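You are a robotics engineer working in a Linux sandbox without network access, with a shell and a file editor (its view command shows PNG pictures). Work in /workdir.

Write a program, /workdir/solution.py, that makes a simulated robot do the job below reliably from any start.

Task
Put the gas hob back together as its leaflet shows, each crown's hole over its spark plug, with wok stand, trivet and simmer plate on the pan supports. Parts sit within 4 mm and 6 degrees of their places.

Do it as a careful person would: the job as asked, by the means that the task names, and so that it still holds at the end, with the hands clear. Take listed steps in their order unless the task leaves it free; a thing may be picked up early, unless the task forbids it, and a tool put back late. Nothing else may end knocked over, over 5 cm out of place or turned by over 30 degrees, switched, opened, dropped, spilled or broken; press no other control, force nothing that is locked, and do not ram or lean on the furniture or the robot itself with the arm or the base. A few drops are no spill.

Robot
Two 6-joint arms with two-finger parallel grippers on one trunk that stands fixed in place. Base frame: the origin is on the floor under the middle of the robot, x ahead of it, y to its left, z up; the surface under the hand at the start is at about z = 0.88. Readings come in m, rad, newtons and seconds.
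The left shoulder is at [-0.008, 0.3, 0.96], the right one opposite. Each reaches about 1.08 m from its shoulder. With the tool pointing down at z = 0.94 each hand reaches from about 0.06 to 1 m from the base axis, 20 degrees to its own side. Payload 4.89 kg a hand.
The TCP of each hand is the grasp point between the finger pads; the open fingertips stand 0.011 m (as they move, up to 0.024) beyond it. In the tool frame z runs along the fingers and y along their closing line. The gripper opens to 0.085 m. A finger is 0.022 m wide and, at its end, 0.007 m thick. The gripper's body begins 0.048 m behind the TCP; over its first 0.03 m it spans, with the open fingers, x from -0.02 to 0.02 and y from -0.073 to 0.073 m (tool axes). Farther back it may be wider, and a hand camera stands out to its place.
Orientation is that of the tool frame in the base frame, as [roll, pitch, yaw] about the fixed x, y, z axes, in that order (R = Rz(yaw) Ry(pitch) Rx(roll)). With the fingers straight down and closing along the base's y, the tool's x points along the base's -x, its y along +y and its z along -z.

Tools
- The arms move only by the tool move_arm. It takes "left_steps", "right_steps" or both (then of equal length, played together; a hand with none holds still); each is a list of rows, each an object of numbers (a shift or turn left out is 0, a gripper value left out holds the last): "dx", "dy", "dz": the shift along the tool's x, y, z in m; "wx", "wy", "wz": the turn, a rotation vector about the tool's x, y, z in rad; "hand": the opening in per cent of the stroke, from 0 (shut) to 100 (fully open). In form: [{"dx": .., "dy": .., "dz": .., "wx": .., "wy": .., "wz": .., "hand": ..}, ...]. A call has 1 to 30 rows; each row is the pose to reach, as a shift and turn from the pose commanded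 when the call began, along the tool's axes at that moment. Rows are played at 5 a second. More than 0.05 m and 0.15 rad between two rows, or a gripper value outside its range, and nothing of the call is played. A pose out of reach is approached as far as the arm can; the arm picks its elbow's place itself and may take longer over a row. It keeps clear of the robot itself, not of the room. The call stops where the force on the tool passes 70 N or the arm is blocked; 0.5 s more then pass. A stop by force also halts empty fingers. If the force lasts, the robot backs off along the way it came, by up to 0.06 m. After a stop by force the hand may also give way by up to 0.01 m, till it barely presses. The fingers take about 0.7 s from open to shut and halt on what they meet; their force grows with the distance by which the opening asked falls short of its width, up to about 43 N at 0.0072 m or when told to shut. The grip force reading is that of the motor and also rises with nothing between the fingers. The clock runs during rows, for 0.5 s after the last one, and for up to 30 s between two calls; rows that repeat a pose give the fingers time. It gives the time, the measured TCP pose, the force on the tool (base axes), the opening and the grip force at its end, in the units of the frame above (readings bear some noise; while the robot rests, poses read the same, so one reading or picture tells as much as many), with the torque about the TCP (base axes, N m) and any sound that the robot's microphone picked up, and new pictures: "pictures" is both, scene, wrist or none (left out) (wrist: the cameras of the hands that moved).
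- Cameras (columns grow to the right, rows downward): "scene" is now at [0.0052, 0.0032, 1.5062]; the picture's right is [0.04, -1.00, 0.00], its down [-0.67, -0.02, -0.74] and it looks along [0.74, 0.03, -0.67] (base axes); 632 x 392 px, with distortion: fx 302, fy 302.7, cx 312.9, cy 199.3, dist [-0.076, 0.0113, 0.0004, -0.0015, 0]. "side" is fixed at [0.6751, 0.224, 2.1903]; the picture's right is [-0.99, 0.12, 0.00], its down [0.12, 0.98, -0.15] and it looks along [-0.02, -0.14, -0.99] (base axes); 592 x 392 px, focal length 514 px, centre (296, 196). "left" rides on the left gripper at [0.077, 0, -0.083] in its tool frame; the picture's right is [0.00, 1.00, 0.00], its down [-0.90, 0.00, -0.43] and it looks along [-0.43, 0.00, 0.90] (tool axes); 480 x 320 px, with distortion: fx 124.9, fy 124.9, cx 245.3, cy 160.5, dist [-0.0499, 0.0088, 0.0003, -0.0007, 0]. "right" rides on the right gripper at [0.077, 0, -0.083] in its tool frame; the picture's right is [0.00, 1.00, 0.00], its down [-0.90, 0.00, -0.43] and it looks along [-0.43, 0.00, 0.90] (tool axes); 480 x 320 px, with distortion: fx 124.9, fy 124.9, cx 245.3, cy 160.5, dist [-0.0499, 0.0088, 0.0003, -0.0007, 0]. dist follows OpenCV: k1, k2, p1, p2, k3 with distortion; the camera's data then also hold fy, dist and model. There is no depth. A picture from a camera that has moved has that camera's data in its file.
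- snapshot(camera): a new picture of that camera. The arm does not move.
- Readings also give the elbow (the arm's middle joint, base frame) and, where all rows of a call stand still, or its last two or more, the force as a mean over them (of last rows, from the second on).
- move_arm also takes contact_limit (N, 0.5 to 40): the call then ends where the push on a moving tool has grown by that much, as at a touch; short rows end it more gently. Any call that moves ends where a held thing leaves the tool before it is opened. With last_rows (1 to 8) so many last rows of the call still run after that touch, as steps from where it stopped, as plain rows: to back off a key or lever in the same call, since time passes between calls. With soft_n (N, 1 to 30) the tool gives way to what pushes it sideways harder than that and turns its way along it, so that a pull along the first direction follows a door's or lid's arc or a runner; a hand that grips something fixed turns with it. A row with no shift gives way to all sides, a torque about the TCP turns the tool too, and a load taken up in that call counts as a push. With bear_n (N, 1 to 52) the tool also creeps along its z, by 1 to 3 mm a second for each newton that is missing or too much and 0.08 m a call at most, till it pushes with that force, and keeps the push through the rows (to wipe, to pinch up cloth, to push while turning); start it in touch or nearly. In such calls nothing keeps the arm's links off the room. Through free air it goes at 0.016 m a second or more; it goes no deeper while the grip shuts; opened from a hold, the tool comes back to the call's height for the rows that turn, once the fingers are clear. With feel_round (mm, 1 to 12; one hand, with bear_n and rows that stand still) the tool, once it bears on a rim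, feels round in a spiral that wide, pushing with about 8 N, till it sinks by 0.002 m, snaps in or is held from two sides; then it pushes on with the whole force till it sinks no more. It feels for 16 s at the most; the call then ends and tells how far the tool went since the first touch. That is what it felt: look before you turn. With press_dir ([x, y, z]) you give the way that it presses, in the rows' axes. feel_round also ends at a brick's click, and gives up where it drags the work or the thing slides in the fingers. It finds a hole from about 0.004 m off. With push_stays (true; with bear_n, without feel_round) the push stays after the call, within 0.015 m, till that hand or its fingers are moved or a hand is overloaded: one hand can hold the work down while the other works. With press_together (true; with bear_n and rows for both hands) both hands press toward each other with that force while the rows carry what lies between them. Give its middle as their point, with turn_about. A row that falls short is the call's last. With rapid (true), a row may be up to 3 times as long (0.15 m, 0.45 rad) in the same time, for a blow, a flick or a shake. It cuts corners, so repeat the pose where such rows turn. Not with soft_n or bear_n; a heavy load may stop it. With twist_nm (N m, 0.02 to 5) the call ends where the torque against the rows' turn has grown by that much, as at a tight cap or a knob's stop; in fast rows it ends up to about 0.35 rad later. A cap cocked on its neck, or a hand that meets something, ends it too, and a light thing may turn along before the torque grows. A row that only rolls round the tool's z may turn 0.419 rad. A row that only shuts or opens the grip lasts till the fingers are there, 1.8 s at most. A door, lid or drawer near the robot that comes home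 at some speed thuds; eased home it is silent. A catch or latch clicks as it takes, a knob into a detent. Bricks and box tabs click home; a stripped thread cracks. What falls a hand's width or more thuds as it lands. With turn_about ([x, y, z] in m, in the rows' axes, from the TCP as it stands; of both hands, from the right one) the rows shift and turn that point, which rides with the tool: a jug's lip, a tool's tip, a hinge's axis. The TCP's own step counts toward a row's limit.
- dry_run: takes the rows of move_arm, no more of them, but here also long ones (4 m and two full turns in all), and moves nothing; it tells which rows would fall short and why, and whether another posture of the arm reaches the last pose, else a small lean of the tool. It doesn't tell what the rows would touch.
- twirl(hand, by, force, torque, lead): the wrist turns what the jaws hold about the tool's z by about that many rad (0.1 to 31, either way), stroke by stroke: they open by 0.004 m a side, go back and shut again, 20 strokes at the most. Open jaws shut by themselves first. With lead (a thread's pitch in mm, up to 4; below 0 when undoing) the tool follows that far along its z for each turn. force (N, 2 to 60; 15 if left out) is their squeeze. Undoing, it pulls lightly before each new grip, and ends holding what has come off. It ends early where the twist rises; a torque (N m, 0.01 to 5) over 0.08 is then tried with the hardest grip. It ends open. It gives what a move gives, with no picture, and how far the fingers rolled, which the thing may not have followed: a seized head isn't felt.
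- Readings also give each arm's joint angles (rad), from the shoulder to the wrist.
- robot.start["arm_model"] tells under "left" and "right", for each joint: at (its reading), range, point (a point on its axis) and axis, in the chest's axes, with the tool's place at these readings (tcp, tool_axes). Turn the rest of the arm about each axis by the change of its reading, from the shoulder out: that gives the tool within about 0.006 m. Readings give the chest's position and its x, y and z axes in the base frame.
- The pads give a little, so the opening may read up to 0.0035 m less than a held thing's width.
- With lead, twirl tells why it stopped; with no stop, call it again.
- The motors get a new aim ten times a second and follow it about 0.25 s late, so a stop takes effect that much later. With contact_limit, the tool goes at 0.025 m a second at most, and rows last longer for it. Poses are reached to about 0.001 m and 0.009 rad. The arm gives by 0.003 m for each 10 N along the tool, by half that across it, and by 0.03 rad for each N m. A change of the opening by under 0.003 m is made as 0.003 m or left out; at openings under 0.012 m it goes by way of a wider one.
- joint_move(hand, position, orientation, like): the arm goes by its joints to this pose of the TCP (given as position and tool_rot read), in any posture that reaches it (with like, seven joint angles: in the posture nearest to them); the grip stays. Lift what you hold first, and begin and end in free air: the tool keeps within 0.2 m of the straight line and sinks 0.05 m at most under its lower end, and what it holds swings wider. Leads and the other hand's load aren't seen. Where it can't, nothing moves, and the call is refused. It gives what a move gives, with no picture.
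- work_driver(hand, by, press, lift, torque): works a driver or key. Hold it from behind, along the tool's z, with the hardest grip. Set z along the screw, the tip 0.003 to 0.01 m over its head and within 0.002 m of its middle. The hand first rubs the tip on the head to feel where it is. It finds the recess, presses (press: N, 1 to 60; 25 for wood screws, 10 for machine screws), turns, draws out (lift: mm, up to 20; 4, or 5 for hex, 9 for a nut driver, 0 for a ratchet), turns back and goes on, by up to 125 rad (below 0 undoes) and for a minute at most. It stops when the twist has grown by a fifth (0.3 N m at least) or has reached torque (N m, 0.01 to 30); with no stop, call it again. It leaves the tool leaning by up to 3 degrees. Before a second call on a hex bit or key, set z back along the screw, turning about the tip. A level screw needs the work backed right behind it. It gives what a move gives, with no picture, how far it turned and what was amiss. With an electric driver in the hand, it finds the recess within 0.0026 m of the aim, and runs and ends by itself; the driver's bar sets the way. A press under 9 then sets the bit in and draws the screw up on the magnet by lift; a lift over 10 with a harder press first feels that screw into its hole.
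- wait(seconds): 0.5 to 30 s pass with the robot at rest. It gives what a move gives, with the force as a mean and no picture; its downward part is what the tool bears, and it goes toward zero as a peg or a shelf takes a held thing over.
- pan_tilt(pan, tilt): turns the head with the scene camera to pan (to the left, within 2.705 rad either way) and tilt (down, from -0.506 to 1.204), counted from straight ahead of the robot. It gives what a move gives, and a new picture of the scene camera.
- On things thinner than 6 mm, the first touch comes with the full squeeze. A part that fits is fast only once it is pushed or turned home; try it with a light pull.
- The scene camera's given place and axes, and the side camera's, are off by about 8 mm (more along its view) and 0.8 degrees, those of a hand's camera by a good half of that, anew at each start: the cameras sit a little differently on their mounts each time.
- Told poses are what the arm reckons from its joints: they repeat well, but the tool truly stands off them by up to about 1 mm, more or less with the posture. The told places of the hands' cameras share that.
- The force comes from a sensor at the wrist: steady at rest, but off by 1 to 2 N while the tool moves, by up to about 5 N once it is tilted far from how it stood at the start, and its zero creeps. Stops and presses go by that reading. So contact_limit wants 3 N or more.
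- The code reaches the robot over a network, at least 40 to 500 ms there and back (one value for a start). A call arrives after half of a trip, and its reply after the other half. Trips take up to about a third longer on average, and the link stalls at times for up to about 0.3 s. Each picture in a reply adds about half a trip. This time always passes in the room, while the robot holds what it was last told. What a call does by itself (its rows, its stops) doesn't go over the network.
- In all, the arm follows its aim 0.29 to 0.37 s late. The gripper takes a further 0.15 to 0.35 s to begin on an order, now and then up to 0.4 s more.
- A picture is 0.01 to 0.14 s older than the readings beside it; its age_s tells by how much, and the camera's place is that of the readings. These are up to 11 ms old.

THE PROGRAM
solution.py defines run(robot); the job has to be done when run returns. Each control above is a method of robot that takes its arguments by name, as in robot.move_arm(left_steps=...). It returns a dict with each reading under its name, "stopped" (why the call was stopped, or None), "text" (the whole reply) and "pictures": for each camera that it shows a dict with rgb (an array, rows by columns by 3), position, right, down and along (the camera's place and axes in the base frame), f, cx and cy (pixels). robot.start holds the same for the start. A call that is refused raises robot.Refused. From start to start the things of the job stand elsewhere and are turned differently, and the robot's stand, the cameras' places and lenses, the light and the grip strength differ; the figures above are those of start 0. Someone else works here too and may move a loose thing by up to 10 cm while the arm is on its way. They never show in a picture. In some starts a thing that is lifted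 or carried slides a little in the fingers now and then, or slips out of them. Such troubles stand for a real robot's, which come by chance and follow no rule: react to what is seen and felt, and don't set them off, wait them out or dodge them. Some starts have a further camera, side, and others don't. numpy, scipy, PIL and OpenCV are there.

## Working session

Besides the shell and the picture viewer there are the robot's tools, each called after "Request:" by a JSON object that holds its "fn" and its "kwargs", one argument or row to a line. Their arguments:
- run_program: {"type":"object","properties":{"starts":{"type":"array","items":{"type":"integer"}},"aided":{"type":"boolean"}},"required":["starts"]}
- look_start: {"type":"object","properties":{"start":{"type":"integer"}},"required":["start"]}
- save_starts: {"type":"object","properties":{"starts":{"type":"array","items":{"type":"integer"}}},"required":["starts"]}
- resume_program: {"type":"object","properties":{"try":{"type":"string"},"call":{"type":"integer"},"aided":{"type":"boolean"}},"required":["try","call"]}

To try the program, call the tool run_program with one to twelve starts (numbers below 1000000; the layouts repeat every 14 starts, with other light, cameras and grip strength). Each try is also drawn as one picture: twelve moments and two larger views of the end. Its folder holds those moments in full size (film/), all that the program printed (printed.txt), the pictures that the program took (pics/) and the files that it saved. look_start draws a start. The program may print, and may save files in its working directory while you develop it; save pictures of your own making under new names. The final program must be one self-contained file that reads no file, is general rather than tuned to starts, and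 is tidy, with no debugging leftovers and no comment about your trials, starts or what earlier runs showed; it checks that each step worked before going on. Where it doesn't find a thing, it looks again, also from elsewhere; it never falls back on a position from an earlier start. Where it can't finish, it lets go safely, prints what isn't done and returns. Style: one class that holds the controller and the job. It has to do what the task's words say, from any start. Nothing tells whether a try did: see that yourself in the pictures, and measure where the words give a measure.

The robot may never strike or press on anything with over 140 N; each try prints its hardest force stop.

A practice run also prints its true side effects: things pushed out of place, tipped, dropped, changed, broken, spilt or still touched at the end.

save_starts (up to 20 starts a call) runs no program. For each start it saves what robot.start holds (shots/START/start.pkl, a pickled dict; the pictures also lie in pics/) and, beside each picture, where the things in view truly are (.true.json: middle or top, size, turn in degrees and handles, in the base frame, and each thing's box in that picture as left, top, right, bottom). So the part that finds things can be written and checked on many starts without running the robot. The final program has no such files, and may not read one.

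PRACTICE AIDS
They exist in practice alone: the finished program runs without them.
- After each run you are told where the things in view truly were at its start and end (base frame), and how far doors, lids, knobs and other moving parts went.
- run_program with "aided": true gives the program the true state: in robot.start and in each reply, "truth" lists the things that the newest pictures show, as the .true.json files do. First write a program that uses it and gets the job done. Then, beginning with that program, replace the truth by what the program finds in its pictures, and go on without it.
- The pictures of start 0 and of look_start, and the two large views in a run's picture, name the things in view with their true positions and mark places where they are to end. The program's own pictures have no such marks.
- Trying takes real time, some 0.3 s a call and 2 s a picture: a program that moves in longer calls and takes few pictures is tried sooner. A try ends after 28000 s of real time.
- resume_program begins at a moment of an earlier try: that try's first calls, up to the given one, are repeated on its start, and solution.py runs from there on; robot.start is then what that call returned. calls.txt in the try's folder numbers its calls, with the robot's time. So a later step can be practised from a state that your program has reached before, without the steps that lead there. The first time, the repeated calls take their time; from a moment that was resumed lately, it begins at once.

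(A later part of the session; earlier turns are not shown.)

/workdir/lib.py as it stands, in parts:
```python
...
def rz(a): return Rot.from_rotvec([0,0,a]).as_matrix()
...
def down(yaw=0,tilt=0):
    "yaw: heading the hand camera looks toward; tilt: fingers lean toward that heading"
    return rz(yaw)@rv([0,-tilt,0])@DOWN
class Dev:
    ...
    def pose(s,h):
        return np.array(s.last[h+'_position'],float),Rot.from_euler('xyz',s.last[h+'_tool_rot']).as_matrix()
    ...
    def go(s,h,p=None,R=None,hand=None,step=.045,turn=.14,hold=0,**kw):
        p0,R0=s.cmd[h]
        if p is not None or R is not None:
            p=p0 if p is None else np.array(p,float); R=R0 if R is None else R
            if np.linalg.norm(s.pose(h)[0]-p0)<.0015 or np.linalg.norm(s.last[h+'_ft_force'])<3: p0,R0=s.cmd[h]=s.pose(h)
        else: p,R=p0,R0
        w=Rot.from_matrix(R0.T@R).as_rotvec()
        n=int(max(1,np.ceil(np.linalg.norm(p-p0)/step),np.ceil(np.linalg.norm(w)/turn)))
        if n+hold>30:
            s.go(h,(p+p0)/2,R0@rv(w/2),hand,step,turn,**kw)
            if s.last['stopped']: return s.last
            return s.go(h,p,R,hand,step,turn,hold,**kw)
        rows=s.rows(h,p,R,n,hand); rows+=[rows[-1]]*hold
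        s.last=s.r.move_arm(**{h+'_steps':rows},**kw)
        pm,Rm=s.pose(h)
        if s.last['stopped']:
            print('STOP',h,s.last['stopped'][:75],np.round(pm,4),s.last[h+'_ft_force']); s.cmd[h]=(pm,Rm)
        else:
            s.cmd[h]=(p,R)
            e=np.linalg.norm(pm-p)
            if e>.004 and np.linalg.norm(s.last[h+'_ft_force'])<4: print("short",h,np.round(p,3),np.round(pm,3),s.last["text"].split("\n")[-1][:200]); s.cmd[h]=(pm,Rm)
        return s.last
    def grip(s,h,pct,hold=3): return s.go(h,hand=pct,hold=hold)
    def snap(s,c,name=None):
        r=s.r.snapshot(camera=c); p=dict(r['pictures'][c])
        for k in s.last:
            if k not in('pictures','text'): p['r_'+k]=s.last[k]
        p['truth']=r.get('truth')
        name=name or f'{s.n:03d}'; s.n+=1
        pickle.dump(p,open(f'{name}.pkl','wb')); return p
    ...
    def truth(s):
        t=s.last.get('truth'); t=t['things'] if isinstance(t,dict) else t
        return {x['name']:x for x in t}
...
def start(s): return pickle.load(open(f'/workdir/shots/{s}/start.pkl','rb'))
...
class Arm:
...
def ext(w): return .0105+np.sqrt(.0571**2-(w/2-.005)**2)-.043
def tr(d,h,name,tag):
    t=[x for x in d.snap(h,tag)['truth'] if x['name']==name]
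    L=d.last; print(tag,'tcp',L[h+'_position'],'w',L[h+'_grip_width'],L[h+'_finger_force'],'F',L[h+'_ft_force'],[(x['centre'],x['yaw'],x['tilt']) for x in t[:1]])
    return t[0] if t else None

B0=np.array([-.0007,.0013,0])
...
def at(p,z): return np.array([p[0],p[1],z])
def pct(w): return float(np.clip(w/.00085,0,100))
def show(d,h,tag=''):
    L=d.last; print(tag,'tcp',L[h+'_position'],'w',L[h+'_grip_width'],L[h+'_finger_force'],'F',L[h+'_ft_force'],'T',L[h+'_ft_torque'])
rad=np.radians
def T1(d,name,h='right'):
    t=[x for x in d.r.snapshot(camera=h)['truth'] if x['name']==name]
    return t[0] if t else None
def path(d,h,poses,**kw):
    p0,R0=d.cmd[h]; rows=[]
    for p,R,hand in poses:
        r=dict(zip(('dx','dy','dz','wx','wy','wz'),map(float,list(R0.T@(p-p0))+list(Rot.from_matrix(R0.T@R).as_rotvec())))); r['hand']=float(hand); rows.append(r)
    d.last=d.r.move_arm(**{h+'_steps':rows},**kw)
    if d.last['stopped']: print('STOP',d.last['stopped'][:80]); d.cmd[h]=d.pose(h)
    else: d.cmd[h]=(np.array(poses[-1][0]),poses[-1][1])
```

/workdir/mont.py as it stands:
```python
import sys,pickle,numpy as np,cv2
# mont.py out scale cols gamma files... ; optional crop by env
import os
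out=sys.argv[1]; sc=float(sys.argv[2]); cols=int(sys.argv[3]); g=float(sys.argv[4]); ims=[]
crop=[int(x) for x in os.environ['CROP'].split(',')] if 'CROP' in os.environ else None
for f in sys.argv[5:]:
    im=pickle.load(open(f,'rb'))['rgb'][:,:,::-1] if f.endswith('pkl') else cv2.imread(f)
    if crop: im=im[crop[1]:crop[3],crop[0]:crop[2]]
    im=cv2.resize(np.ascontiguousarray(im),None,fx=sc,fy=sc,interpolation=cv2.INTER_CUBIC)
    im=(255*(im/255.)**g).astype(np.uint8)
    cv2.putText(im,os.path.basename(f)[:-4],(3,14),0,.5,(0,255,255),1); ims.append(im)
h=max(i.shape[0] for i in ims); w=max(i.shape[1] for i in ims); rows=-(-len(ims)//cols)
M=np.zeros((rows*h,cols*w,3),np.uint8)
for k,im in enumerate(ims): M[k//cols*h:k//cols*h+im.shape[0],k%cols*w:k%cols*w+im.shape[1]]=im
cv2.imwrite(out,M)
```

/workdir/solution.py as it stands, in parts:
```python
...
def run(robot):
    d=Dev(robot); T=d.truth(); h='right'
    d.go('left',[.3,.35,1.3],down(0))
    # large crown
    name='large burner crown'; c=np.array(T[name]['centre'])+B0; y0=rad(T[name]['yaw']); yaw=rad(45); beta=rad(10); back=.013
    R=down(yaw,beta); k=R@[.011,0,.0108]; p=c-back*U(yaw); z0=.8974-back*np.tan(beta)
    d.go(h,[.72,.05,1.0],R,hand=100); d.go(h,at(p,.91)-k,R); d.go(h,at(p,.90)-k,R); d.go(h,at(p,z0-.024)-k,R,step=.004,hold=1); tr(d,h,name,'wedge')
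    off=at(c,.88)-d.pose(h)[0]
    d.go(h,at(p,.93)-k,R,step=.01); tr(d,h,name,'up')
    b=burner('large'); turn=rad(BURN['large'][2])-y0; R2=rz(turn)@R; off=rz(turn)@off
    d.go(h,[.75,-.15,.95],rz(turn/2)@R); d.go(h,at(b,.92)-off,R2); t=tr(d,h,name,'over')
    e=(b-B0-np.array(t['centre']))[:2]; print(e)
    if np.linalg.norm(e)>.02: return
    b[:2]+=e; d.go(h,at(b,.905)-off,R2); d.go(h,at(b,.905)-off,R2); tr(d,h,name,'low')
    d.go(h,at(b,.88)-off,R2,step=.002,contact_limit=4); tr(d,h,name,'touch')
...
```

```bash
cd /workdir; python -c "
from lib import *
np.set_printoptions(precision=3,suppress=True,linewidth=150)
s=start(0)
for h in ('left','right'):
    print(h,s['arm_model'][h]['range'],s['arm_model'][h]['at']); A=Arm(s,h); print(A.pt,A.ax,A.tcp)
p=pickle.load(open('runs/016_start0/over.pkl','rb')); print(p['r_right_joint angles'])
for k in range(14): s=start(k); print(k,np.round(s['right_joint angles'],2),np.round(s['left_joint angles'],2),list(s['pictures']),s['right_position'],s['left_position'],s['head pan, tilt'])
"; cat runs/016_start0/calls.txt | cut -c1-200 | tail -4
```

```text
left [[-2.96706, 2.96706], [-1.65806, 1.95477], [0.0, 0.0], [0.03491, 2.86234], [-1.15192, 4.76475], [-2.96706, 2.96706], [-3.05433, 3.05433]] [0.51278, -0.05079, 0.0, 1.22784, 1.17722, 1.5708, 0.51191]
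[[ 0.06   0.42   0.96 ]
 [-0.008  0.3    0.96 ]
 [ 0.038  0.424  1.384]
 [ 0.353  0.247  1.535]
 [ 0.291  0.136  1.535]
 [ 0.378  0.087  1.435]] [[ 0.     0.    -1.   ]
 [ 0.491  0.871  0.   ]
 [ 0.491  0.871  0.   ]
 [-0.491 -0.871  0.   ]
 [ 0.871 -0.491  0.   ]
 [-0.     0.     1.   ]] [0.378 0.087 1.293]
right [[-2.96706, 2.96706], [-1.65806, 1.95477], [0.0, 0.0], [0.03491, 2.86234], [-1.15192, 4.76475], [-2.96706, 2.96706], [-3.05433, 3.05433]] [0.35308, -0.24609, 0.0, 1.40918, 1.16431, 1.568, 0.35168]
[[ 0.06  -0.42   0.96 ]
 [ 0.012 -0.291  0.96 ]
 [-0.039 -0.449  1.372]
 [ 0.298 -0.325  1.527]
 [ 0.254 -0.206  1.527]
 [ 0.348 -0.171  1.428]] [[ 0.     0.     1.   ]
 [-0.346  0.938  0.   ]
 [-0.346  0.938  0.   ]
 [ 0.346 -0.938  0.   ]
 [-0.938 -0.346 -0.001]
 [ 0.     0.003 -1.   ]] [ 0.348 -0.17   1.286]
[-0.23, 0.841, 0.0, 0.829, 1.497, 1.562, -3.061]
0 [ 0.35 -0.25  0.    1.41  1.16  1.57  0.35] [ 0.51 -0.05  0.    1.23  1.18  1.57  0.51] ['scene', 'right', 'left', 'side'] [0.3482, -0.1703, 1.2858] [0.378, 0.0871, 1.2928] [0.035, 0.735]
1 [ 0.18 -0.2   0.    1.46  1.26  1.57  0.18] [ 0.43 -0.18  0.    1.43  1.25  1.57  0.43] ['scene', 'right', 'left', 'side'] [0.4196, -0.2202, 1.2546] [0.3642, 0.1345, 1.2603] [0.175, 0.74]
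2 [ 0.49 -0.1   0.    1.35  1.24  1.57  0.49] [-0.05 -0.16  0.    1.39  1.23  1.57 -0.05] ['scene', 'right', 'left', 'side'] [0.3747, -0.1018, 1.2662] [0.4697, 0.3063, 1.269] [0.332, 0.75]
3 [ 0.35 -0.2   0.    1.25  1.05  1.57  0.35] [ 0.2  -0.17  0.    1.41  1.24  1.57  0.2 ] ['scene', 'right', 'left', 'side'] [0.3478, -0.1728, 1.3305] [0.4255, 0.209, 1.2646] [0.176, 0.726]
4 [ 0.38 -0.21  0.    1.37  1.16  1.57  0.38] [ 0.3  -0.24  0.    1.25  1.01  1.57  0.3 ] ['scene', 'right', 'left', 'side'] [0.3544, -0.1573, 1.2908] [0.3357, 0.1936, 1.3389] [0.171, 0.733]
5 [ 0.52 -0.08  0.    1.39  1.31  1.57  0.52] [ 0.36 -0.19  0.    1.25  1.06  1.57  0.36] ['scene', 'right', 'left', 'side'] [0.3787, -0.0838, 1.2446] [0.3512, 0.1671, 1.3263] [0.227, 0.672]
6 [ 0.38 -0.2   0.    1.34  1.14  1.57  0.38] [ 0.18 -0.18  0.    1.37  1.19  1.57  0.18] ['scene', 'right', 'left', 'side'] [0.355, -0.1558, 1.299] [0.4209, 0.2195, 1.2806] [0.162, 0.702]
7 [ 0.35 -0.04  0.    1.42  1.38  1.57  0.35] [ 0.1  -0.24  0.    1.41  1.17  1.57  0.1 ] ['scene', 'right', 'left', 'side'] [0.4551, -0.1315, 1.2157] [0.4027, 0.2506, 1.2844] [0.216, 0.677]
8 [ 0.28 -0.11  0.    1.43  1.32  1.57  0.27] [ 0.44 -0.12  0.    1.26  1.14  1.57  0.44] ['scene', 'right', 'left', 'side'] [0.4415, -0.1727, 1.2369] [0.3668, 0.1258, 1.3036] [0.065, 0.703]
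9 [-0.6  -0.52  0.    1.65  1.13  1.57 -0.6 ] [0.72 0.15 0.   1.22 1.37 1.57 0.72] ['scene', 'right', 'left', 'side'] [0.3378, -0.4471, 1.2527] [0.386, -0.0404, 1.2159] [-0.368, 0.75]
10 [ 0.44 -0.11  0.    1.21  1.1   1.57  0.44] [ 0.34 -0.21  0.    1.26  1.05  1.57  0.34] ['scene', 'right', 'left', 'side'] [0.3662, -0.1281, 1.3194] [0.3453, 0.177, 1.3283] [0.199, 0.728]
11 [0.39 0.01 0.   1.37 1.38 1.57 0.39] [ 0.11 -0.25  0.    1.44  1.19  1.57  0.11] ['scene', 'right', 'left', 'side'] [0.4618, -0.1071, 1.2159] [0.4041, 0.2475, 1.2735] [0.258, 0.707]
12 [-0.52 -0.69  0.    1.73  1.04  1.57 -0.52] [0.72 0.2  0.   1.   1.2  1.57 0.72] ['scene', 'right', 'left', 'side'] [0.2726, -0.3875, 1.2452] [0.3854, -0.042, 1.2777] [-0.45, 0.731]
13 [ 0.08 -0.07  0.    1.45  1.38  1.57  0.08] [ 0.04 -0.09  0.    1.4   1.3   1.57  0.04] ['scene', 'right', 'left', 'side'] [0.502, -0.2493, 1.2162] [0.4921, 0.2681, 1.2452] [0.195, 0.716]
8 13.6 s snapshot
9 16.4 s move_arm
10 18.8 s move_arm
11 19.1 s snapshot
```

```bash
cd /workdir; sed -i 's/R=down(yaw,beta); k=R@\[.011,0,.0108\]/R=down(yaw-np.pi,-beta); k=R@[-.011,0,.0108]/; s/    d.go(h,\[.72,.05,1.0\],R,hand=100)/    d.go(h,[.6,-.05,1.1],down(-1.2)); d.go(h,[.72,.05,1.0],R,hand=100)/' solution.py
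```

```text
(no output)
```

Request:
{"fn": "run_program", "kwargs": {
  "starts": [0],
  "aided": true
}}

```text
start 0: the program ran to its end; ended at 195 s after 140 calls; force stops 0; side effects: none; picture: runs/017_start0/film.png
truly, at the start (base frame, m): medium burner crown middle [0.909, 0.172, 0.889], turned 86.0 degrees; medium burner cap middle [0.809, -0.062, 0.882], turned -90.0 degrees; wok burner crown middle [0.665, 0.255, 0.891], turned -98.0 degrees; wok centre cap middle [0.613, 0.06, 0.882], turned -90.0 degrees; wok burner ring middle [0.615, -0.028, 0.883], turned -90.0 degrees; large burner crown middle [0.795, 0.094, 0.889], turned -153.0 degrees; large burner cap middle [0.738, -0.013, 0.882], turned -90.0 degrees; small burner crown middle [0.536, 0.148, 0.89], turned -10.0 degrees; small burner cap middle [0.839, -0.002, 0.882], turned -90.0 degrees; left pan support middle [1.031, -0.28, 1.077], turned -89.0 degrees; right pan support middle [1.031, -0.56, 1.078], turned -90.0 degrees; wok stand middle [0.4, 0.252, 0.901], turned -77.0 degrees; brass trivet middle [0.454, 0.015, 0.888], turned -93.0 degrees; simmer plate middle [0.364, 0.103, 0.89], turned 133.0 degrees
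truly, at the end (base frame, m): medium burner crown middle [0.909, 0.172, 0.889], turned 86.0 degrees; medium burner cap middle [0.822, -0.05, 0.882], turned -91.0 degrees; wok burner crown middle [0.665, 0.255, 0.891], turned -98.0 degrees; wok centre cap middle [0.613, 0.06, 0.882], turned -90.0 degrees; wok burner ring middle [0.615, -0.028, 0.883], turned -90.0 degrees; large burner crown middle [0.876, -0.552, 0.907], turned -25.0 degrees; large burner cap middle [0.738, -0.013, 0.882], turned -90.0 degrees; small burner crown middle [0.654, -0.552, 0.897], turned -13.0 degrees; small burner cap middle [0.847, 0.008, 0.882], turned -86.0 degrees; left pan support middle [1.031, -0.28, 1.077], turned -89.0 degrees; right pan support middle [1.031, -0.56, 1.078], turned -90.0 degrees; wok stand middle [0.4, 0.252, 0.901], turned -77.0 degrees; brass trivet middle [0.454, 0.015, 0.888], turned -93.0 degrees; simmer plate middle [0.364, 0.103, 0.89], turned 133.0 degrees; steel wool scourer middle [0.786, 0.182, 0.896]; soap bar middle [0.659, 0.143, 0.893], turned -36.0 degrees
truly, parts that move: top pan unit pan drawer slides from 0 (shut) to 475 (open) mm: 0 at the start, 0 to 0 on the way, 0 at the end; gas cock turns from 90 (shut) to 0 (open) degrees: 90 at the start, 90 to 90 on the way, 90 at the end; large burner knob turns from 0 (shut) to 270 (open) degrees: 0 at the start, 0 to 0 on the way, 0 at the end; small burner knob turns from 0 (shut) to 270 (open) degrees: 0 at the start, 0 to 0 on the way, 0 at the end
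pped in row 5 (right hand): the force on the tool changed by as much as  [ 0.6544 -0.5514  0.9299] [-0.5, -0.2, 0.9]
cap0.001 tcp [0.6544, -0.5514, 0.9299] w 0.0 28.5 F [-0.5, -0.2, 0.9] [([0.84, -0.003, 0.882], -92.0, 0)]
STOP right stopped in row 5 (right hand): the force on the tool changed by as much as  [ 0.6551 -0.5514  0.9303] [0.0, 1.2, 1.4]
cap0.002 tcp [0.6551, -0.5514, 0.9303] w 0.0 28.5 F [0.0, 1.2, 1.4] [([0.84, -0.003, 0.882], -92.0, 0)]
STOP right stopped in row 5 (right hand): the force on the tool changed by as much as  [ 0.6563 -0.5516  0.9303] [0.0, -0.2, -0.2]
cap0.003 tcp [0.6563, -0.5516, 0.9303] w 0.0 28.8 F [0.0, -0.2, -0.2] [([0.84, -0.003, 0.882], -92.0, 0)]
STOP right stopped in row 5 (right hand): the force on the tool changed by as much as  [ 0.6584 -0.5515  0.9312] [0.0, 1.0, -0.3]
cap0.005 tcp [0.6584, -0.5515, 0.9312] w 0.0 29.0 F [0.0, 1.0, -0.3] [([0.84, -0.003, 0.882], -92.0, 0)]
STOP right stopped in row 5 (right hand): the force on the tool changed by as much as  [ 0.6613 -0.5522  0.931 ] [-0.1, 0.4, 0.4]
cap0.008 tcp [0.6613, -0.5522, 0.931] w 0.0 28.8 F [-0.1, 0.4, 0.4] [([0.84, -0.003, 0.882], -92.0, 0)]
STOP right stopped in row 5 (right hand): the force on the tool changed by as much as  [ 0.6507 -0.5515  0.93  ] [0.1, 0.5, 0.0]
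cap-0.002 tcp [0.6507, -0.5515, 0.93] w 0.0 29.2 F [0.1, 0.5, 0.0] [([0.84, -0.003, 0.882], -92.0, 0)]
STOP right stopped in row 5 (right hand): the force on the tool changed by as much as  [ 0.65   -0.5512  0.9304] [0.1, 0.3, 1.1]
cap-0.003 tcp [0.65, -0.5512, 0.9304] w 0.0 28.6 F [0.1, 0.3, 1.1] [([0.84, -0.003, 0.882], -92.0, 0)]
STOP right stopped in row 5 (right hand): the force on the tool changed by as much as  [ 0.6533 -0.5513  0.9302] [-0.1, 0.1, 0.3]
c_end tcp [0.653, -0.5517, 0.9697] w 0.0705 0.0 F [0.0, -0.4, -0.9] [([0.84, -0.003, 0.882], -92.0, 0)]
STOP right stopped in row 10 (right hand): the force on the tool changed by as much as [ 0.8075 -0.0607  0.8972] [0.3, 0.2, 1.5]
cap floor tcp [0.8075, -0.0607, 0.8972] w 0.0849 0.3 F [0.3, 0.2, 1.5] T [-0.04, 0.03, 0.0]
STOP right stopped in row 1 (right hand): the held thing left the tool; the commanded  [ 0.8075 -0.061   0.9085] [-0.2, 0.6, 0.6]
m_shut tcp [0.8075, -0.061, 0.9085] w 0.0 33.1 F [-0.2, 0.6, 0.6] [([0.822, -0.05, 0.882], -91.0, 0)]
short right [0.8   0.085 0.97 ] [0.799 0.084 0.947] head pan, tilt: [0.035, 0.735]
m_end tcp [0.7991, 0.0842, 0.9474] w 0.0852 0.0 F [0.4, -0.1, -0.4] [([0.822, -0.05, 0.882], -91.0, 0)]
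```

```bash
cd /workdir; grep -v STOP runs/017_start0/printed.txt | head -24 | cut -c1-160; tail -1 runs/017_start0/calls.txt | cut -c1-100
```

```text
wedge tcp [0.7921, 0.0923, 0.9065] w 0.0864 2.1 F [-6.8, -1.7, 37.2] [([0.795, 0.094, 0.889], -153.0, 0)]
up tcp [0.7916, 0.0919, 0.9415] w 0.0864 1.3 F [0.0, 0.4, -1.5] [([0.794, 0.093, 0.924], -153.0, 0)]
over tcp [0.8565, -0.551, 0.9459] w 0.0864 1.6 F [0.7, -0.2, -1.1] [([0.853, -0.552, 0.929], -21.0, 0)]
[ 0.0017 -0.0002]
low tcp [0.8597, -0.5505, 0.9313] w 0.0864 1.8 F [0.8, 0.8, -0.5] [([0.856, -0.551, 0.914], -21.0, 0)]
touch tcp [0.8596, -0.5506, 0.9231] w 0.0864 1.8 F [1.1, 0.5, 0.8] [([0.857, -0.552, 0.906], -21.0, 1)]
out0.004 tcp [0.8629, -0.5503, 0.9232] w 0.0864 1.6 F [0.5, 0.8, 0.2] [([0.86, -0.551, 0.906], -21.0, 0)]
out0.008 tcp [0.8657, -0.5482, 0.9232] w 0.0864 1.2 F [-8.5, 7.7, 3.2] [([0.863, -0.549, 0.906], -22.0, 0)]
out0.012 tcp [0.8702, -0.5474, 0.9245] w 0.0855 1.2 F [-6.4, 12.1, 3.2] [([0.865, -0.548, 0.906], -25.0, 3)]
out0.016 tcp [0.876, -0.5516, 0.9244] w 0.0861 0.4 F [0.0, -0.6, 2.7] [([0.869, -0.553, 0.906], -26.0, 3)]
out0.025 tcp [0.8844, -0.5522, 0.9212] w 0.0852 0.1 F [-0.1, 0.3, 0.5] [([0.876, -0.552, 0.907], -26.0, 8)]
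end tcp [0.8844, -0.5522, 0.9703] w 0.0852 0.0 F [-0.1, 0.3, 0.2] [([0.876, -0.552, 0.907], -25.0, 3)]
yaw60 tcp [0.6535, -0.5511, 0.9269] w 0.0477 42.3 F [-0.7, 0.4, 0.0] [([0.653, -0.553, 0.907], 44.0, 1)]
yaw12 tcp [0.6534, -0.5513, 0.9239] w 0.0477 42.4 F [0.3, 0.5, 1.0] [([0.653, -0.553, 0.903], -4.0, 1)]
yaw8 tcp [0.6538, -0.5514, 0.9179] w 0.0477 42.5 F [-0.1, 0.7, 0.4] [([0.653, -0.553, 0.897], -8.0, 0)]
yaw-12 tcp [0.6542, -0.5514, 0.9237] w 0.0477 42.3 F [0.4, 1.1, 0.8] [([0.653, -0.552, 0.903], -28.0, 0)]
yaw-8 tcp [0.6528, -0.5511, 0.9272] w 0.0477 41.7 F [-0.2, 0.2, 0.7] [([0.652, -0.552, 0.907], -24.0, 0)]
yaw0 tcp [0.6538, -0.5519, 0.9272] w 0.0477 42.0 F [0.2, 0.9, 0.8] [([0.653, -0.553, 0.907], -16.0, 0)]
s_end tcp [0.6538, -0.5515, 0.96] w 0.0753 0.0 F [-0.1, 0.6, -0.9] [([0.653, -0.553, 0.897], -14.0, 0)]
cap floor tcp [0.8387, -0.0004, 0.898] w 0.0639 0.2 F [-0.1, 0.4, 0.8] T [-0.04, 0.01, 0.0]
c_shut tcp [0.8386, -0.0003, 0.9006] w 0.0531 42.6 F [0.1, 0.1, -0.7] [([0.839, -0.002, 0.882], -90.0, 0)]
c_over tcp [0.6539, -0.5503, 0.9597] w 0.0 28.8 F [0.2, -0.8, -0.3] [([0.84, -0.003, 0.882], -92.0, 0)]
cap0 tcp [0.6531, -0.5517, 0.9301] w 0.0 28.7 F [-0.3, 0.2, 0.3] [([0.84, -0.003, 0.882], -92.0, 0)]
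cap0.001 tcp [0.6544, -0.5514, 0.9299] w 0.0 28.5 F [-0.5, -0.2, 0.9] [([0.84, -0.003, 0.882], -92.0, 0)]
140 194.2 s snapshot
```

```bash
cd /workdir; grep -A3 c_shut runs/017_start0/printed.txt | cut -c1-200; ls runs/006_start0/*.pkl | tr '\n' ' '; CROP=150,100,340,260 python mont.py v/a.png 3.5 3 0.6 runs/006_start0/small_burner_cap_s{0,1}.pkl runs/017_start0/c_shut.pkl runs/006_start0/small_burner_crown_s{0,1}.pkl runs/017_start0/wedge.pkl
```

```text
c_shut tcp [0.8386, -0.0003, 0.9006] w 0.0531 42.6 F [0.1, 0.1, -0.7] [([0.839, -0.002, 0.882], -90.0, 0)]
STOP right stopped in row 2 (right hand): the held thing left the tool; the commanded  [ 0.8377 -0.0013  0.9596] [-0.6, 0.2, -0.5]
c_over tcp [0.6539, -0.5503, 0.9597] w 0.0 28.8 F [0.2, -0.8, -0.3] [([0.84, -0.003, 0.882], -92.0, 0)]
STOP right stopped in row 5 (right hand): the force on the tool changed by as much as  [ 0.6531 -0.5517  0.9301] [-0.3, 0.2, 0.3]
runs/006_start0/brass_trivet_in.pkl runs/006_start0/brass_trivet_s0.pkl runs/006_start0/brass_trivet_s1.pkl runs/006_start0/brass_trivet_up.pkl runs/006_start0/large_burner_cap_in.pkl runs/006_start0/large_burner_cap_up.pkl runs/006_start0/large_burner_crown_in.pkl runs/006_start0/large_burner_crown_up.pkl runs/006_start0/small_burner_cap_in.pkl runs/006_start0/small_burner_cap_s0.pkl runs/006_start0/small_burner_cap_s1.pkl runs/006_start0/small_burner_cap_up.pkl runs/006_start0/small_burner_crown_in.pkl runs/006_start0/small_burner_crown_s0.pkl runs/006_start0/small_burner_crown_s1.pkl runs/006_start0/small_burner_crown_up.pkl runs/006_start0/wok_burner_crown_in.pkl runs/006_start0/wok_burner_crown_s0.pkl runs/006_start0/wok_burner_crown_s1.pkl runs/006_start0/wok_burner_crown_up.pkl runs/006_start0/wok_burner_ring_in.pkl runs/006_start0/wok_burner_ring_up.pkl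 runs/006_start0/wok_stand_in.pkl runs/006_start0/wok_stand_s0.pkl runs/006_start0/wok_stand_s1.pkl runs/006_start0/wok_stand_up.pkl 
```

View /workdir/v/a.png

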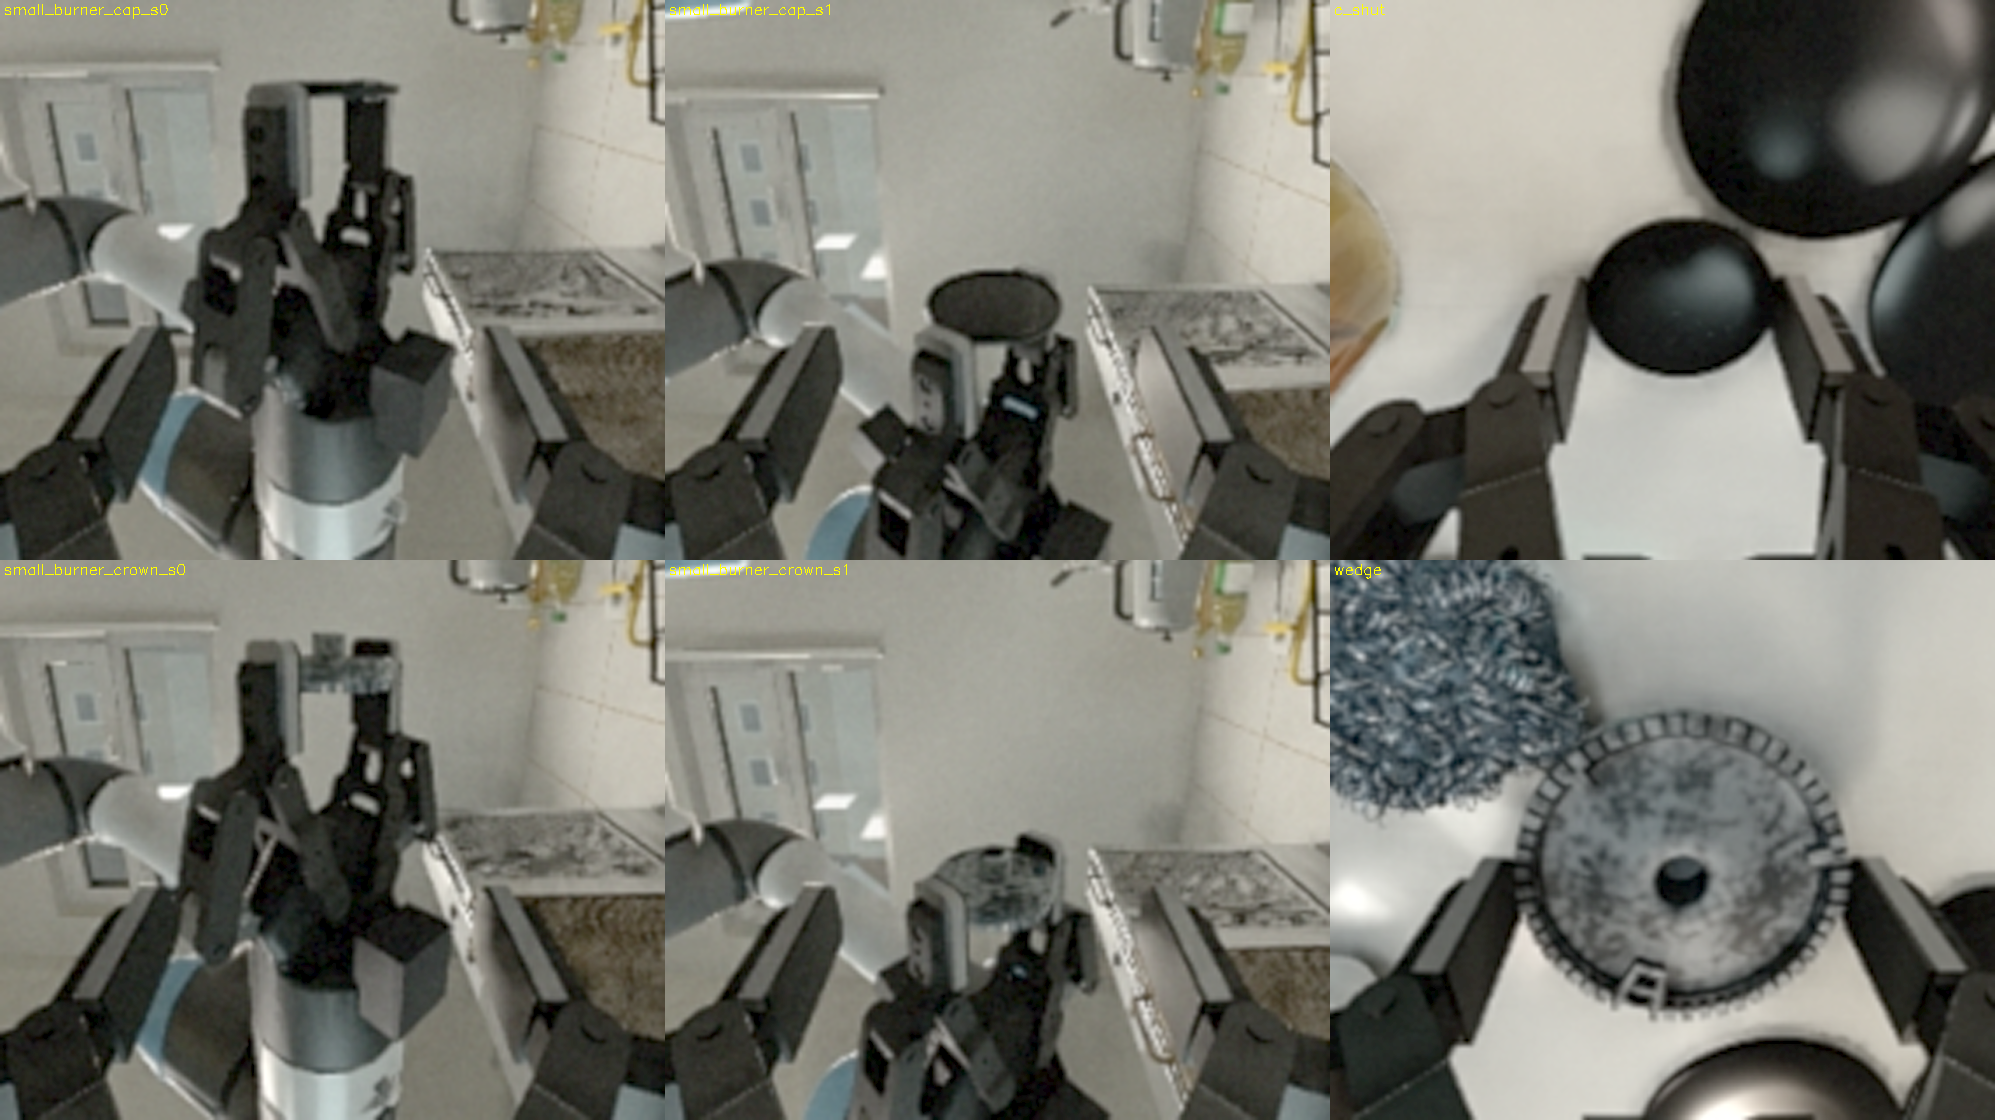

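```bash
cd /workdir
sed -i "s/print('STOP',h,s.last\['stopped'\]\[:75\],np.round(pm,4),s.last\[h+'_ft_force'\]); s.cmd/('changed by' in s.last['stopped']) or print('STOP',h,s.last['stopped'][:75],np.round(pm,4),s.last[h+'_ft_force']); s.cmd/" lib.py
cat > solution.py <<'EOF'
import sys,os; sys.path.insert(0,'/workdir')
from lib import *
def run(robot):
    d=Dev(robot); T=d.truth(); h='left'
    d.go('right',[.3,-.5,1.3],down(0))
    for name,w,yaw in (('wok centre cap',.046,-90),('small burner cap',.054,-100)):
        c=np.array(T[name]['centre']); R=down(rad(yaw))
        d.go(h,at(c,1.0),R,hand=pct(w+.008)); d.snap(h,'x')
        for press,sq in ((0,.002),(.0015,.002),(.003,.002),(.0015,.004),(.0015,.05),(.003,.05),(0,.05),(-.001,.002)):
            d.go(h,at(c,.91),R,hand=pct(w+.008)); d.go(h,at(c,.89),R,step=.002,contact_limit=3); p=d.pose(h)[0]; w0=d.last[h+'_grip_width']; zf=p[2]-ext(w0)
            p[2]+=ext(w)-ext(w0)-press; path(d,h,[(p,R,pct(w-sq))]*6); L=d.last; o=[L[h+'_grip_width'],L[h+'_finger_force'],L[h+'_ft_force'][2],round(d.pose(h)[0][2]-ext(w)-zf,4)]
            d.go(h,p+[0,0,.012],R,step=.004); o.append(d.last[h+'_grip_width']); o.append(d.truth()[name]['centre'][2])
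            if not d.last['stopped']:
                d.last=robot.wait(seconds=8); o.append(d.last[h+'_grip_width'])
                q=p+[0,0,.012]; path(d,h,[(q+[0,s,0],R,pct(w-sq)) for s in (.04,0,.04,0,.04,0,0)]); t=d.truth()[name]; o+= [d.last[h+'_grip_width'],t['centre'][2],t['tilt']]
                if not d.last['stopped']: d.go(h,p+[0,0,press+.001],R,step=.004)
            d.grip(h,pct(w+.008)); d.go(h,at(c,.92),R)
            print(name[:5],press,sq,round(zf,4),*o)
            c=np.array(T1(d,name,h)['centre'])
        d.go(h,at(c,1.0),R)
EOF
```

```text
(no output)
```

Request:
{"fn": "run_program", "kwargs": {
  "starts": [0],
  "aided": true
}}

```text
start 0: the program ran to its end; ended at 375 s after 164 calls; force stops 0; side effects: none; picture: runs/018_start0/film.png
truly, at the start (base frame, m): medium burner crown middle [0.909, 0.172, 0.889], turned 86.0 degrees; medium burner cap middle [0.809, -0.062, 0.882], turned -90.0 degrees; wok burner crown middle [0.665, 0.255, 0.891], turned -98.0 degrees; wok centre cap middle [0.613, 0.06, 0.882], turned -90.0 degrees; wok burner ring middle [0.615, -0.028, 0.883], turned -90.0 degrees; large burner crown middle [0.795, 0.094, 0.889], turned -153.0 degrees; large burner cap middle [0.738, -0.013, 0.882], turned -90.0 degrees; small burner crown middle [0.536, 0.148, 0.89], turned -10.0 degrees; small burner cap middle [0.839, -0.002, 0.882], turned -90.0 degrees; left pan support middle [1.031, -0.28, 1.077], turned -89.0 degrees; right pan support middle [1.031, -0.56, 1.078], turned -90.0 degrees; wok stand middle [0.4, 0.252, 0.901], turned -77.0 degrees; brass trivet middle [0.454, 0.015, 0.888], turned -93.0 degrees; simmer plate middle [0.364, 0.103, 0.89], turned 133.0 degrees
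truly, at the end (base frame, m): medium burner crown middle [0.909, 0.172, 0.889], turned 86.0 degrees; medium burner cap middle [0.809, -0.062, 0.882], turned -90.0 degrees; wok burner crown middle [0.665, 0.255, 0.891], turned -98.0 degrees; wok centre cap middle [0.615, 0.062, 0.882], turned -91.0 degrees; wok burner ring middle [0.615, -0.028, 0.883], turned -90.0 degrees; large burner crown middle [0.795, 0.094, 0.889], turned -153.0 degrees; large burner cap middle [0.738, -0.013, 0.882], turned -90.0 degrees; small burner crown middle [0.536, 0.148, 0.89], turned -10.0 degrees; small burner cap middle [0.841, -0.002, 0.882], turned -92.0 degrees; left pan support middle [1.031, -0.28, 1.077], turned -89.0 degrees; right pan support middle [1.031, -0.56, 1.078], turned -90.0 degrees; wok stand middle [0.4, 0.252, 0.901], turned -77.0 degrees; brass trivet middle [0.454, 0.015, 0.888], turned -93.0 degrees; simmer plate middle [0.364, 0.103, 0.89], turned 133.0 degrees; dark wooden spoon middle [0.952, -0.037, 0.99], turned -163.0 degrees; glass jar middle [0.954, -0.011, 0.944], turned -90.0 degrees
wok c 0 0.002 0.8799 0.0465 21.0 0.0 0.0001 0.0465 0.894 0.0465 0.0465 0.894 0
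wok c 0.0015 0.002 0.8798 0.0465 16.5 4.6 0.0002 0.0465 0.894 0.0465 0.0465 0.894 2
wok c 0.003 0.002 0.8799 0.0465 16.8 6.7 0.0 0.0465 0.894 0.0465 0.0465 0.894 7
wok c 0.0015 0.004 0.88 0.0465 19.9 4.8 -0.0001 0.0465 0.894 0.0465 0.0465 0.894 7
wok c 0.0015 0.05 0.8799 0.0465 42.7 2.7 0.0 0.0465 0.894 0.0465 0.0465 0.895 8
wok c 0.003 0.05 0.88 0.0465 42.9 7.0 -0.0001 0.0465 0.895 0.0465 0.0465 0.894 7
wok c 0 0.05 0.8798 0.0465 39.8 0.3 0.0002 0.0465 0.894 0.0465 0.0465 0.894 0
wok c -0.001 0.002 0.8799 0.0465 20.7 -0.1 0.0011 0.0465 0.895 0.0465 0.0465 0.894 0
short left [ 0.839 -0.002  1.   ] [0.831 0.    0.999] head pan, tilt: [0.035, 0.735]
STOP stopped in row 6 (left hand): the held thing left the tool; the commanded pose i
small 0 0.002 0.8799 0.0531 4.2 -0.1 0.0003 0.0531 0.894 0.0531 0.0531 0.894 0
small 0.0015 0.002 0.8797 0.0537 4.3 3.7 0.0001 0.0537 0.892 0.0537 0.0537 0.893 0
STOP left stopped in row 4 (left hand): the held thing left the tool; the commanded p [ 0.8388 -0.0017  0.9084] [-0.3, -0.2, -0.4]
small 0.003 0.002 0.88 0.0531 6.0 5.8 0.0 0.0525 0.882
small 0.0015 0.004 0.8799 0.0531 16.5 4.1 0.0002 0.0537 0.893 0.0531 0.0531 0.892 0
small 0.0015 0.05 0.88 0.0531 42.0 3.7 0.0001 0.0531 0.892 0.0531 0.0531 0.893 0
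small 0.003 0.05 0.8799 0.0531 42.2 5.7 0.0002 0.0531 0.891 0.0531 0.0531 0.891 0
small 0 0.05 0.8797 0.0531 42.8 0.2 0.0005 0.0531 0.893 0.0531 0.0531 0.894 0
small -0.001 0.002 0.8797 0.0531 3.8 0.4 0.0008 0.0531 0.894 0.0531 0.0531 0.894 0
short left [ 0.841 -0.002  1.   ] [ 0.84  -0.002  0.974] head pan, tilt: [0.035, 0.735]
```

```bash
cd /workdir
cat > solution.py <<'EOF'
import sys,os; sys.path.insert(0,'/workdir')
from lib import *
def run(robot):
    d=Dev(robot); T=d.truth(); h='right'
    d.go('left',[.3,.35,1.3],down(0))
    name,w='small burner cap',.0531
    c=np.array(T[name]['centre'])+B0; R=down(rad(95))
    d.go(h,at(c,.98),R,hand=pct(w+.008)); d.snap(h,'x')
    for step,sq,H in ((.03,.05,.06),(.005,.05,.06),(.03,.004,.06),(.005,.004,.06),(.03,.05,.06),(.005,.05,.06),(.03,.004,.06),(.015,.05,.06),(.03,.05,.03),(.005,.05,.09)):
        d.go(h,at(c,.91),R,hand=pct(w+.008)); p=at(c,.8805+ext(w)); d.go(h,p,R,step=.004); d.go(h,p,R)
        d.grip(h,pct(w-sq)); L=d.last; o=[L[h+'_grip_width'],L[h+'_finger_force'],round(d.pose(h)[0][2]-ext(w),4)]
        d.go(h,p+[0,0,H],R,step=step); t=d.truth()[name]; o+=[d.last[h+'_grip_width'],round(d.pose(h)[0][2]-ext(w)-t['centre'][2],4),t['tilt']]
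        if not d.last['stopped']:
            q=p+[0,0,H]; path(d,h,[(q+[-s,0,0],R,pct(w-sq)) for s in (.04,.08,.04,0,0)]); t=d.truth()[name]; o+=[d.last[h+'_grip_width'],round(d.pose(h)[0][2]-ext(w)-t['centre'][2],4),t['tilt']]
            if not d.last['stopped']: d.go(h,p+[0,0,.001],R,step=.01)
        d.grip(h,pct(w+.008)); d.go(h,at(c,.92),R)
        print(step,sq,H,*o)
        c=np.array(d.truth()[name]['centre'])+B0
EOF
```

```text
(no output)
```

Request:
{"fn": "run_program", "kwargs": {
  "starts": [0],
  "aided": true
}}

```text
start 0: the program crashed; ended at 88 s after 52 calls; force stops 0; side effects: cap small is still touched; picture: runs/019_start0/film.png
truly, at the start (base frame, m): medium burner crown middle [0.909, 0.172, 0.889], turned 86.0 degrees; medium burner cap middle [0.809, -0.062, 0.882], turned -90.0 degrees; wok burner crown middle [0.665, 0.255, 0.891], turned -98.0 degrees; wok centre cap middle [0.613, 0.06, 0.882], turned -90.0 degrees; wok burner ring middle [0.615, -0.028, 0.883], turned -90.0 degrees; large burner crown middle [0.795, 0.094, 0.889], turned -153.0 degrees; large burner cap middle [0.738, -0.013, 0.882], turned -90.0 degrees; small burner crown middle [0.536, 0.148, 0.89], turned -10.0 degrees; small burner cap middle [0.839, -0.002, 0.882], turned -90.0 degrees; left pan support middle [1.031, -0.28, 1.077], turned -89.0 degrees; right pan support middle [1.031, -0.56, 1.078], turned -90.0 degrees; wok stand middle [0.4, 0.252, 0.901], turned -77.0 degrees; brass trivet middle [0.454, 0.015, 0.888], turned -93.0 degrees; simmer plate middle [0.364, 0.103, 0.89], turned 133.0 degrees
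truly, at the end (base frame, m): medium burner crown middle [0.909, 0.172, 0.889], turned 86.0 degrees; medium burner cap middle [0.809, -0.062, 0.882], turned -90.0 degrees; wok burner crown middle [0.665, 0.255, 0.891], turned -98.0 degrees; wok centre cap middle [0.613, 0.06, 0.882], turned -90.0 degrees; wok burner ring middle [0.615, -0.028, 0.883], turned -90.0 degrees; large burner crown middle [0.795, 0.094, 0.889], turned -153.0 degrees; large burner cap middle [0.738, -0.013, 0.882], turned -90.0 degrees; small burner crown middle [0.536, 0.148, 0.89], turned -10.0 degrees; small burner cap middle [0.86, -0.003, 0.905], turned -93.0 degrees; left pan support middle [1.031, -0.28, 1.077], turned -89.0 degrees; right pan support middle [1.031, -0.56, 1.078], turned -90.0 degrees; wok stand middle [0.4, 0.252, 0.901], turned -77.0 degrees; brass trivet middle [0.454, 0.015, 0.888], turned -93.0 degrees; simmer plate middle [0.364, 0.103, 0.89], turned 133.0 degrees; glass jar middle [0.969, -0.013, 0.944], turned -94.0 degrees; dark wooden spoon middle [0.965, -0.036, 0.986], turned 177.0 degrees
0.03 0.05 0.06 0.0531 42.5 0.8806 0.0531 -0.0012 0 0.0531 -0.002 0
0.005 0.05 0.06 0.0531 42.8 0.8808 0.0531 -0.0016 0 0.0531 -0.0011 0
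0.03 0.004 0.06 0.0531 16.3 0.881 0.0531 -0.0012 1 0.0531 -0.0014 1
0.005 0.004 0.06 0.0531 21.0 0.8804 0.0531 -0.0017 1 0.0531 -0.0016 1
STOP right stopped in row 2 (right hand): the held thing left the tool; the commanded  [8.383e-01 4.000e-04 9.599e-01] [0.1, 0.1, -0.1]
0.03 0.05 0.06 0.0531 42.4 0.8805 0.0384 0.0575 0
short right [0.86  0.    0.961] [ 0.859 -0.001  0.926] head pan, tilt: [0.035, 0.735]
Traceback (most recent call last):
  File "solution.py", line 14, in run
    q=p+[0,0,H]; path(d,h,[(q+[-s,0,0],R,pct(w-sq)) for s in (.04,.08,.04,0,0)]); t=d.truth()[name]; o+=[d.last[h+'_grip_width'],round(d.pose(h)[0][2]-ext(w)-t['centre'][2],4),t['tilt']]
                 ~~~~^^^^^^^^^^^^^^^^^^^^^^^^^^^^^^^^^^^^^^^^^^^^^^^^^^^^^^^^^^^
  File "/workdir/lib.py", line 147, in path
    d.last=d.r.move_arm(**{h+'_steps':rows},**kw)
           ~~~~~~~~~~~~^^^^^^^^^^^^^^^^^^^^^^^^^^
Refused: row 1 steps farther than a row can; nothing moved
```

```bash
cd /workdir
cat > solution.py <<'EOF'
import sys,os; sys.path.insert(0,'/workdir')
from lib import *
def pit(th,s=1):
    "tool pitched th below level toward +x, closing in the x-z plane"
    return down(0,np.pi/2-th)@rz(s*np.pi/2)
def run(robot):
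    d=Dev(robot); T=d.truth(); h='right'
    d.go('left',[.3,.35,1.3],down(0)); d.last=robot.pan_tilt(pan=-.4,tilt=.65)
    for name,y,s in (('right pan support',-.63,-1),('left pan support',-.33,-1)):
        c=np.array(T[name]['centre']); a=rad(14); n=np.array([np.cos(a),0,-np.sin(a)]); u=np.array([np.sin(a),0,np.cos(a)])
        bar=c+.1975*u-.012*n; bar[1]=y; hinge=bar-.398*u; R=pit(a,s); dep=.008
        d.go(h,[.7,y,1.25],down(s*-np.pi/2*-1*-1,0) if 0 else pit(rad(60),s),hand=pct(.04)); d.go(h,bar-.1*n,R); d.snap(h,name[0]+'_pre'); print(d.last[h+'_joint angles'])
        d.go(h,bar-dep*n,R,step=.01,contact_limit=4); d.grip(h,0); tr(d,h,name,name[0]+'_shut')
        def pose(ph,th):
            R=pit(rad(th),s); return hinge+.398*np.array([-np.cos(rad(ph)),0,np.sin(rad(ph))])+[0,0,.008*np.cos(rad(min(ph,90)))]-dep*R[:,2],R,0
        ph0,th0=104,14
        for ph,th in ((90,14),(75,14),(60,14),(45,14),(30,14),(14,14),(10,35),(7,55),(5,75),(3,90)):
            path(d,h,[pose(ph0+(ph-ph0)*k/5,th0+(th-th0)*k/5) for k in range(1,6)]); ph0,th0=ph,th
            L=d.last; t=d.truth()[name]; print(ph,th,L[h+'_position'],L[h+'_grip_width'],L[h+'_ft_force'],L[h+'_ft_torque'],t['centre'],t['yaw'],t['tilt'])
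            if ph in(14,3): d.snap(h,f'{name[0]}_{ph}')
            if L['stopped']: break
        p=d.pose(h)[0]; R=d.cmd[h][1]; d.go(h,at(p,.90),R,step=.002,contact_limit=8); show(d,h,'down'); d.grip(h,pct(.025)); d.go(h,at(p,1.0),R); tr(d,h,name,name[0]+'_end')
    for j,(x,y) in enumerate([(.68,-.27),(.85,-.27),(.85,-.55),(.68,-.55)]):
        d.go(h,[x,y,1.05],down(0,.3),hand=100); d.snap(h,f'top{j}')
    d.go(h,[.55,-.22,.96],down(-.3,.9)); d.snap(h,'side0')
    d.go(h,[.4,-.3,1.25],down(0))
EOF
```

```text
(no output)
```

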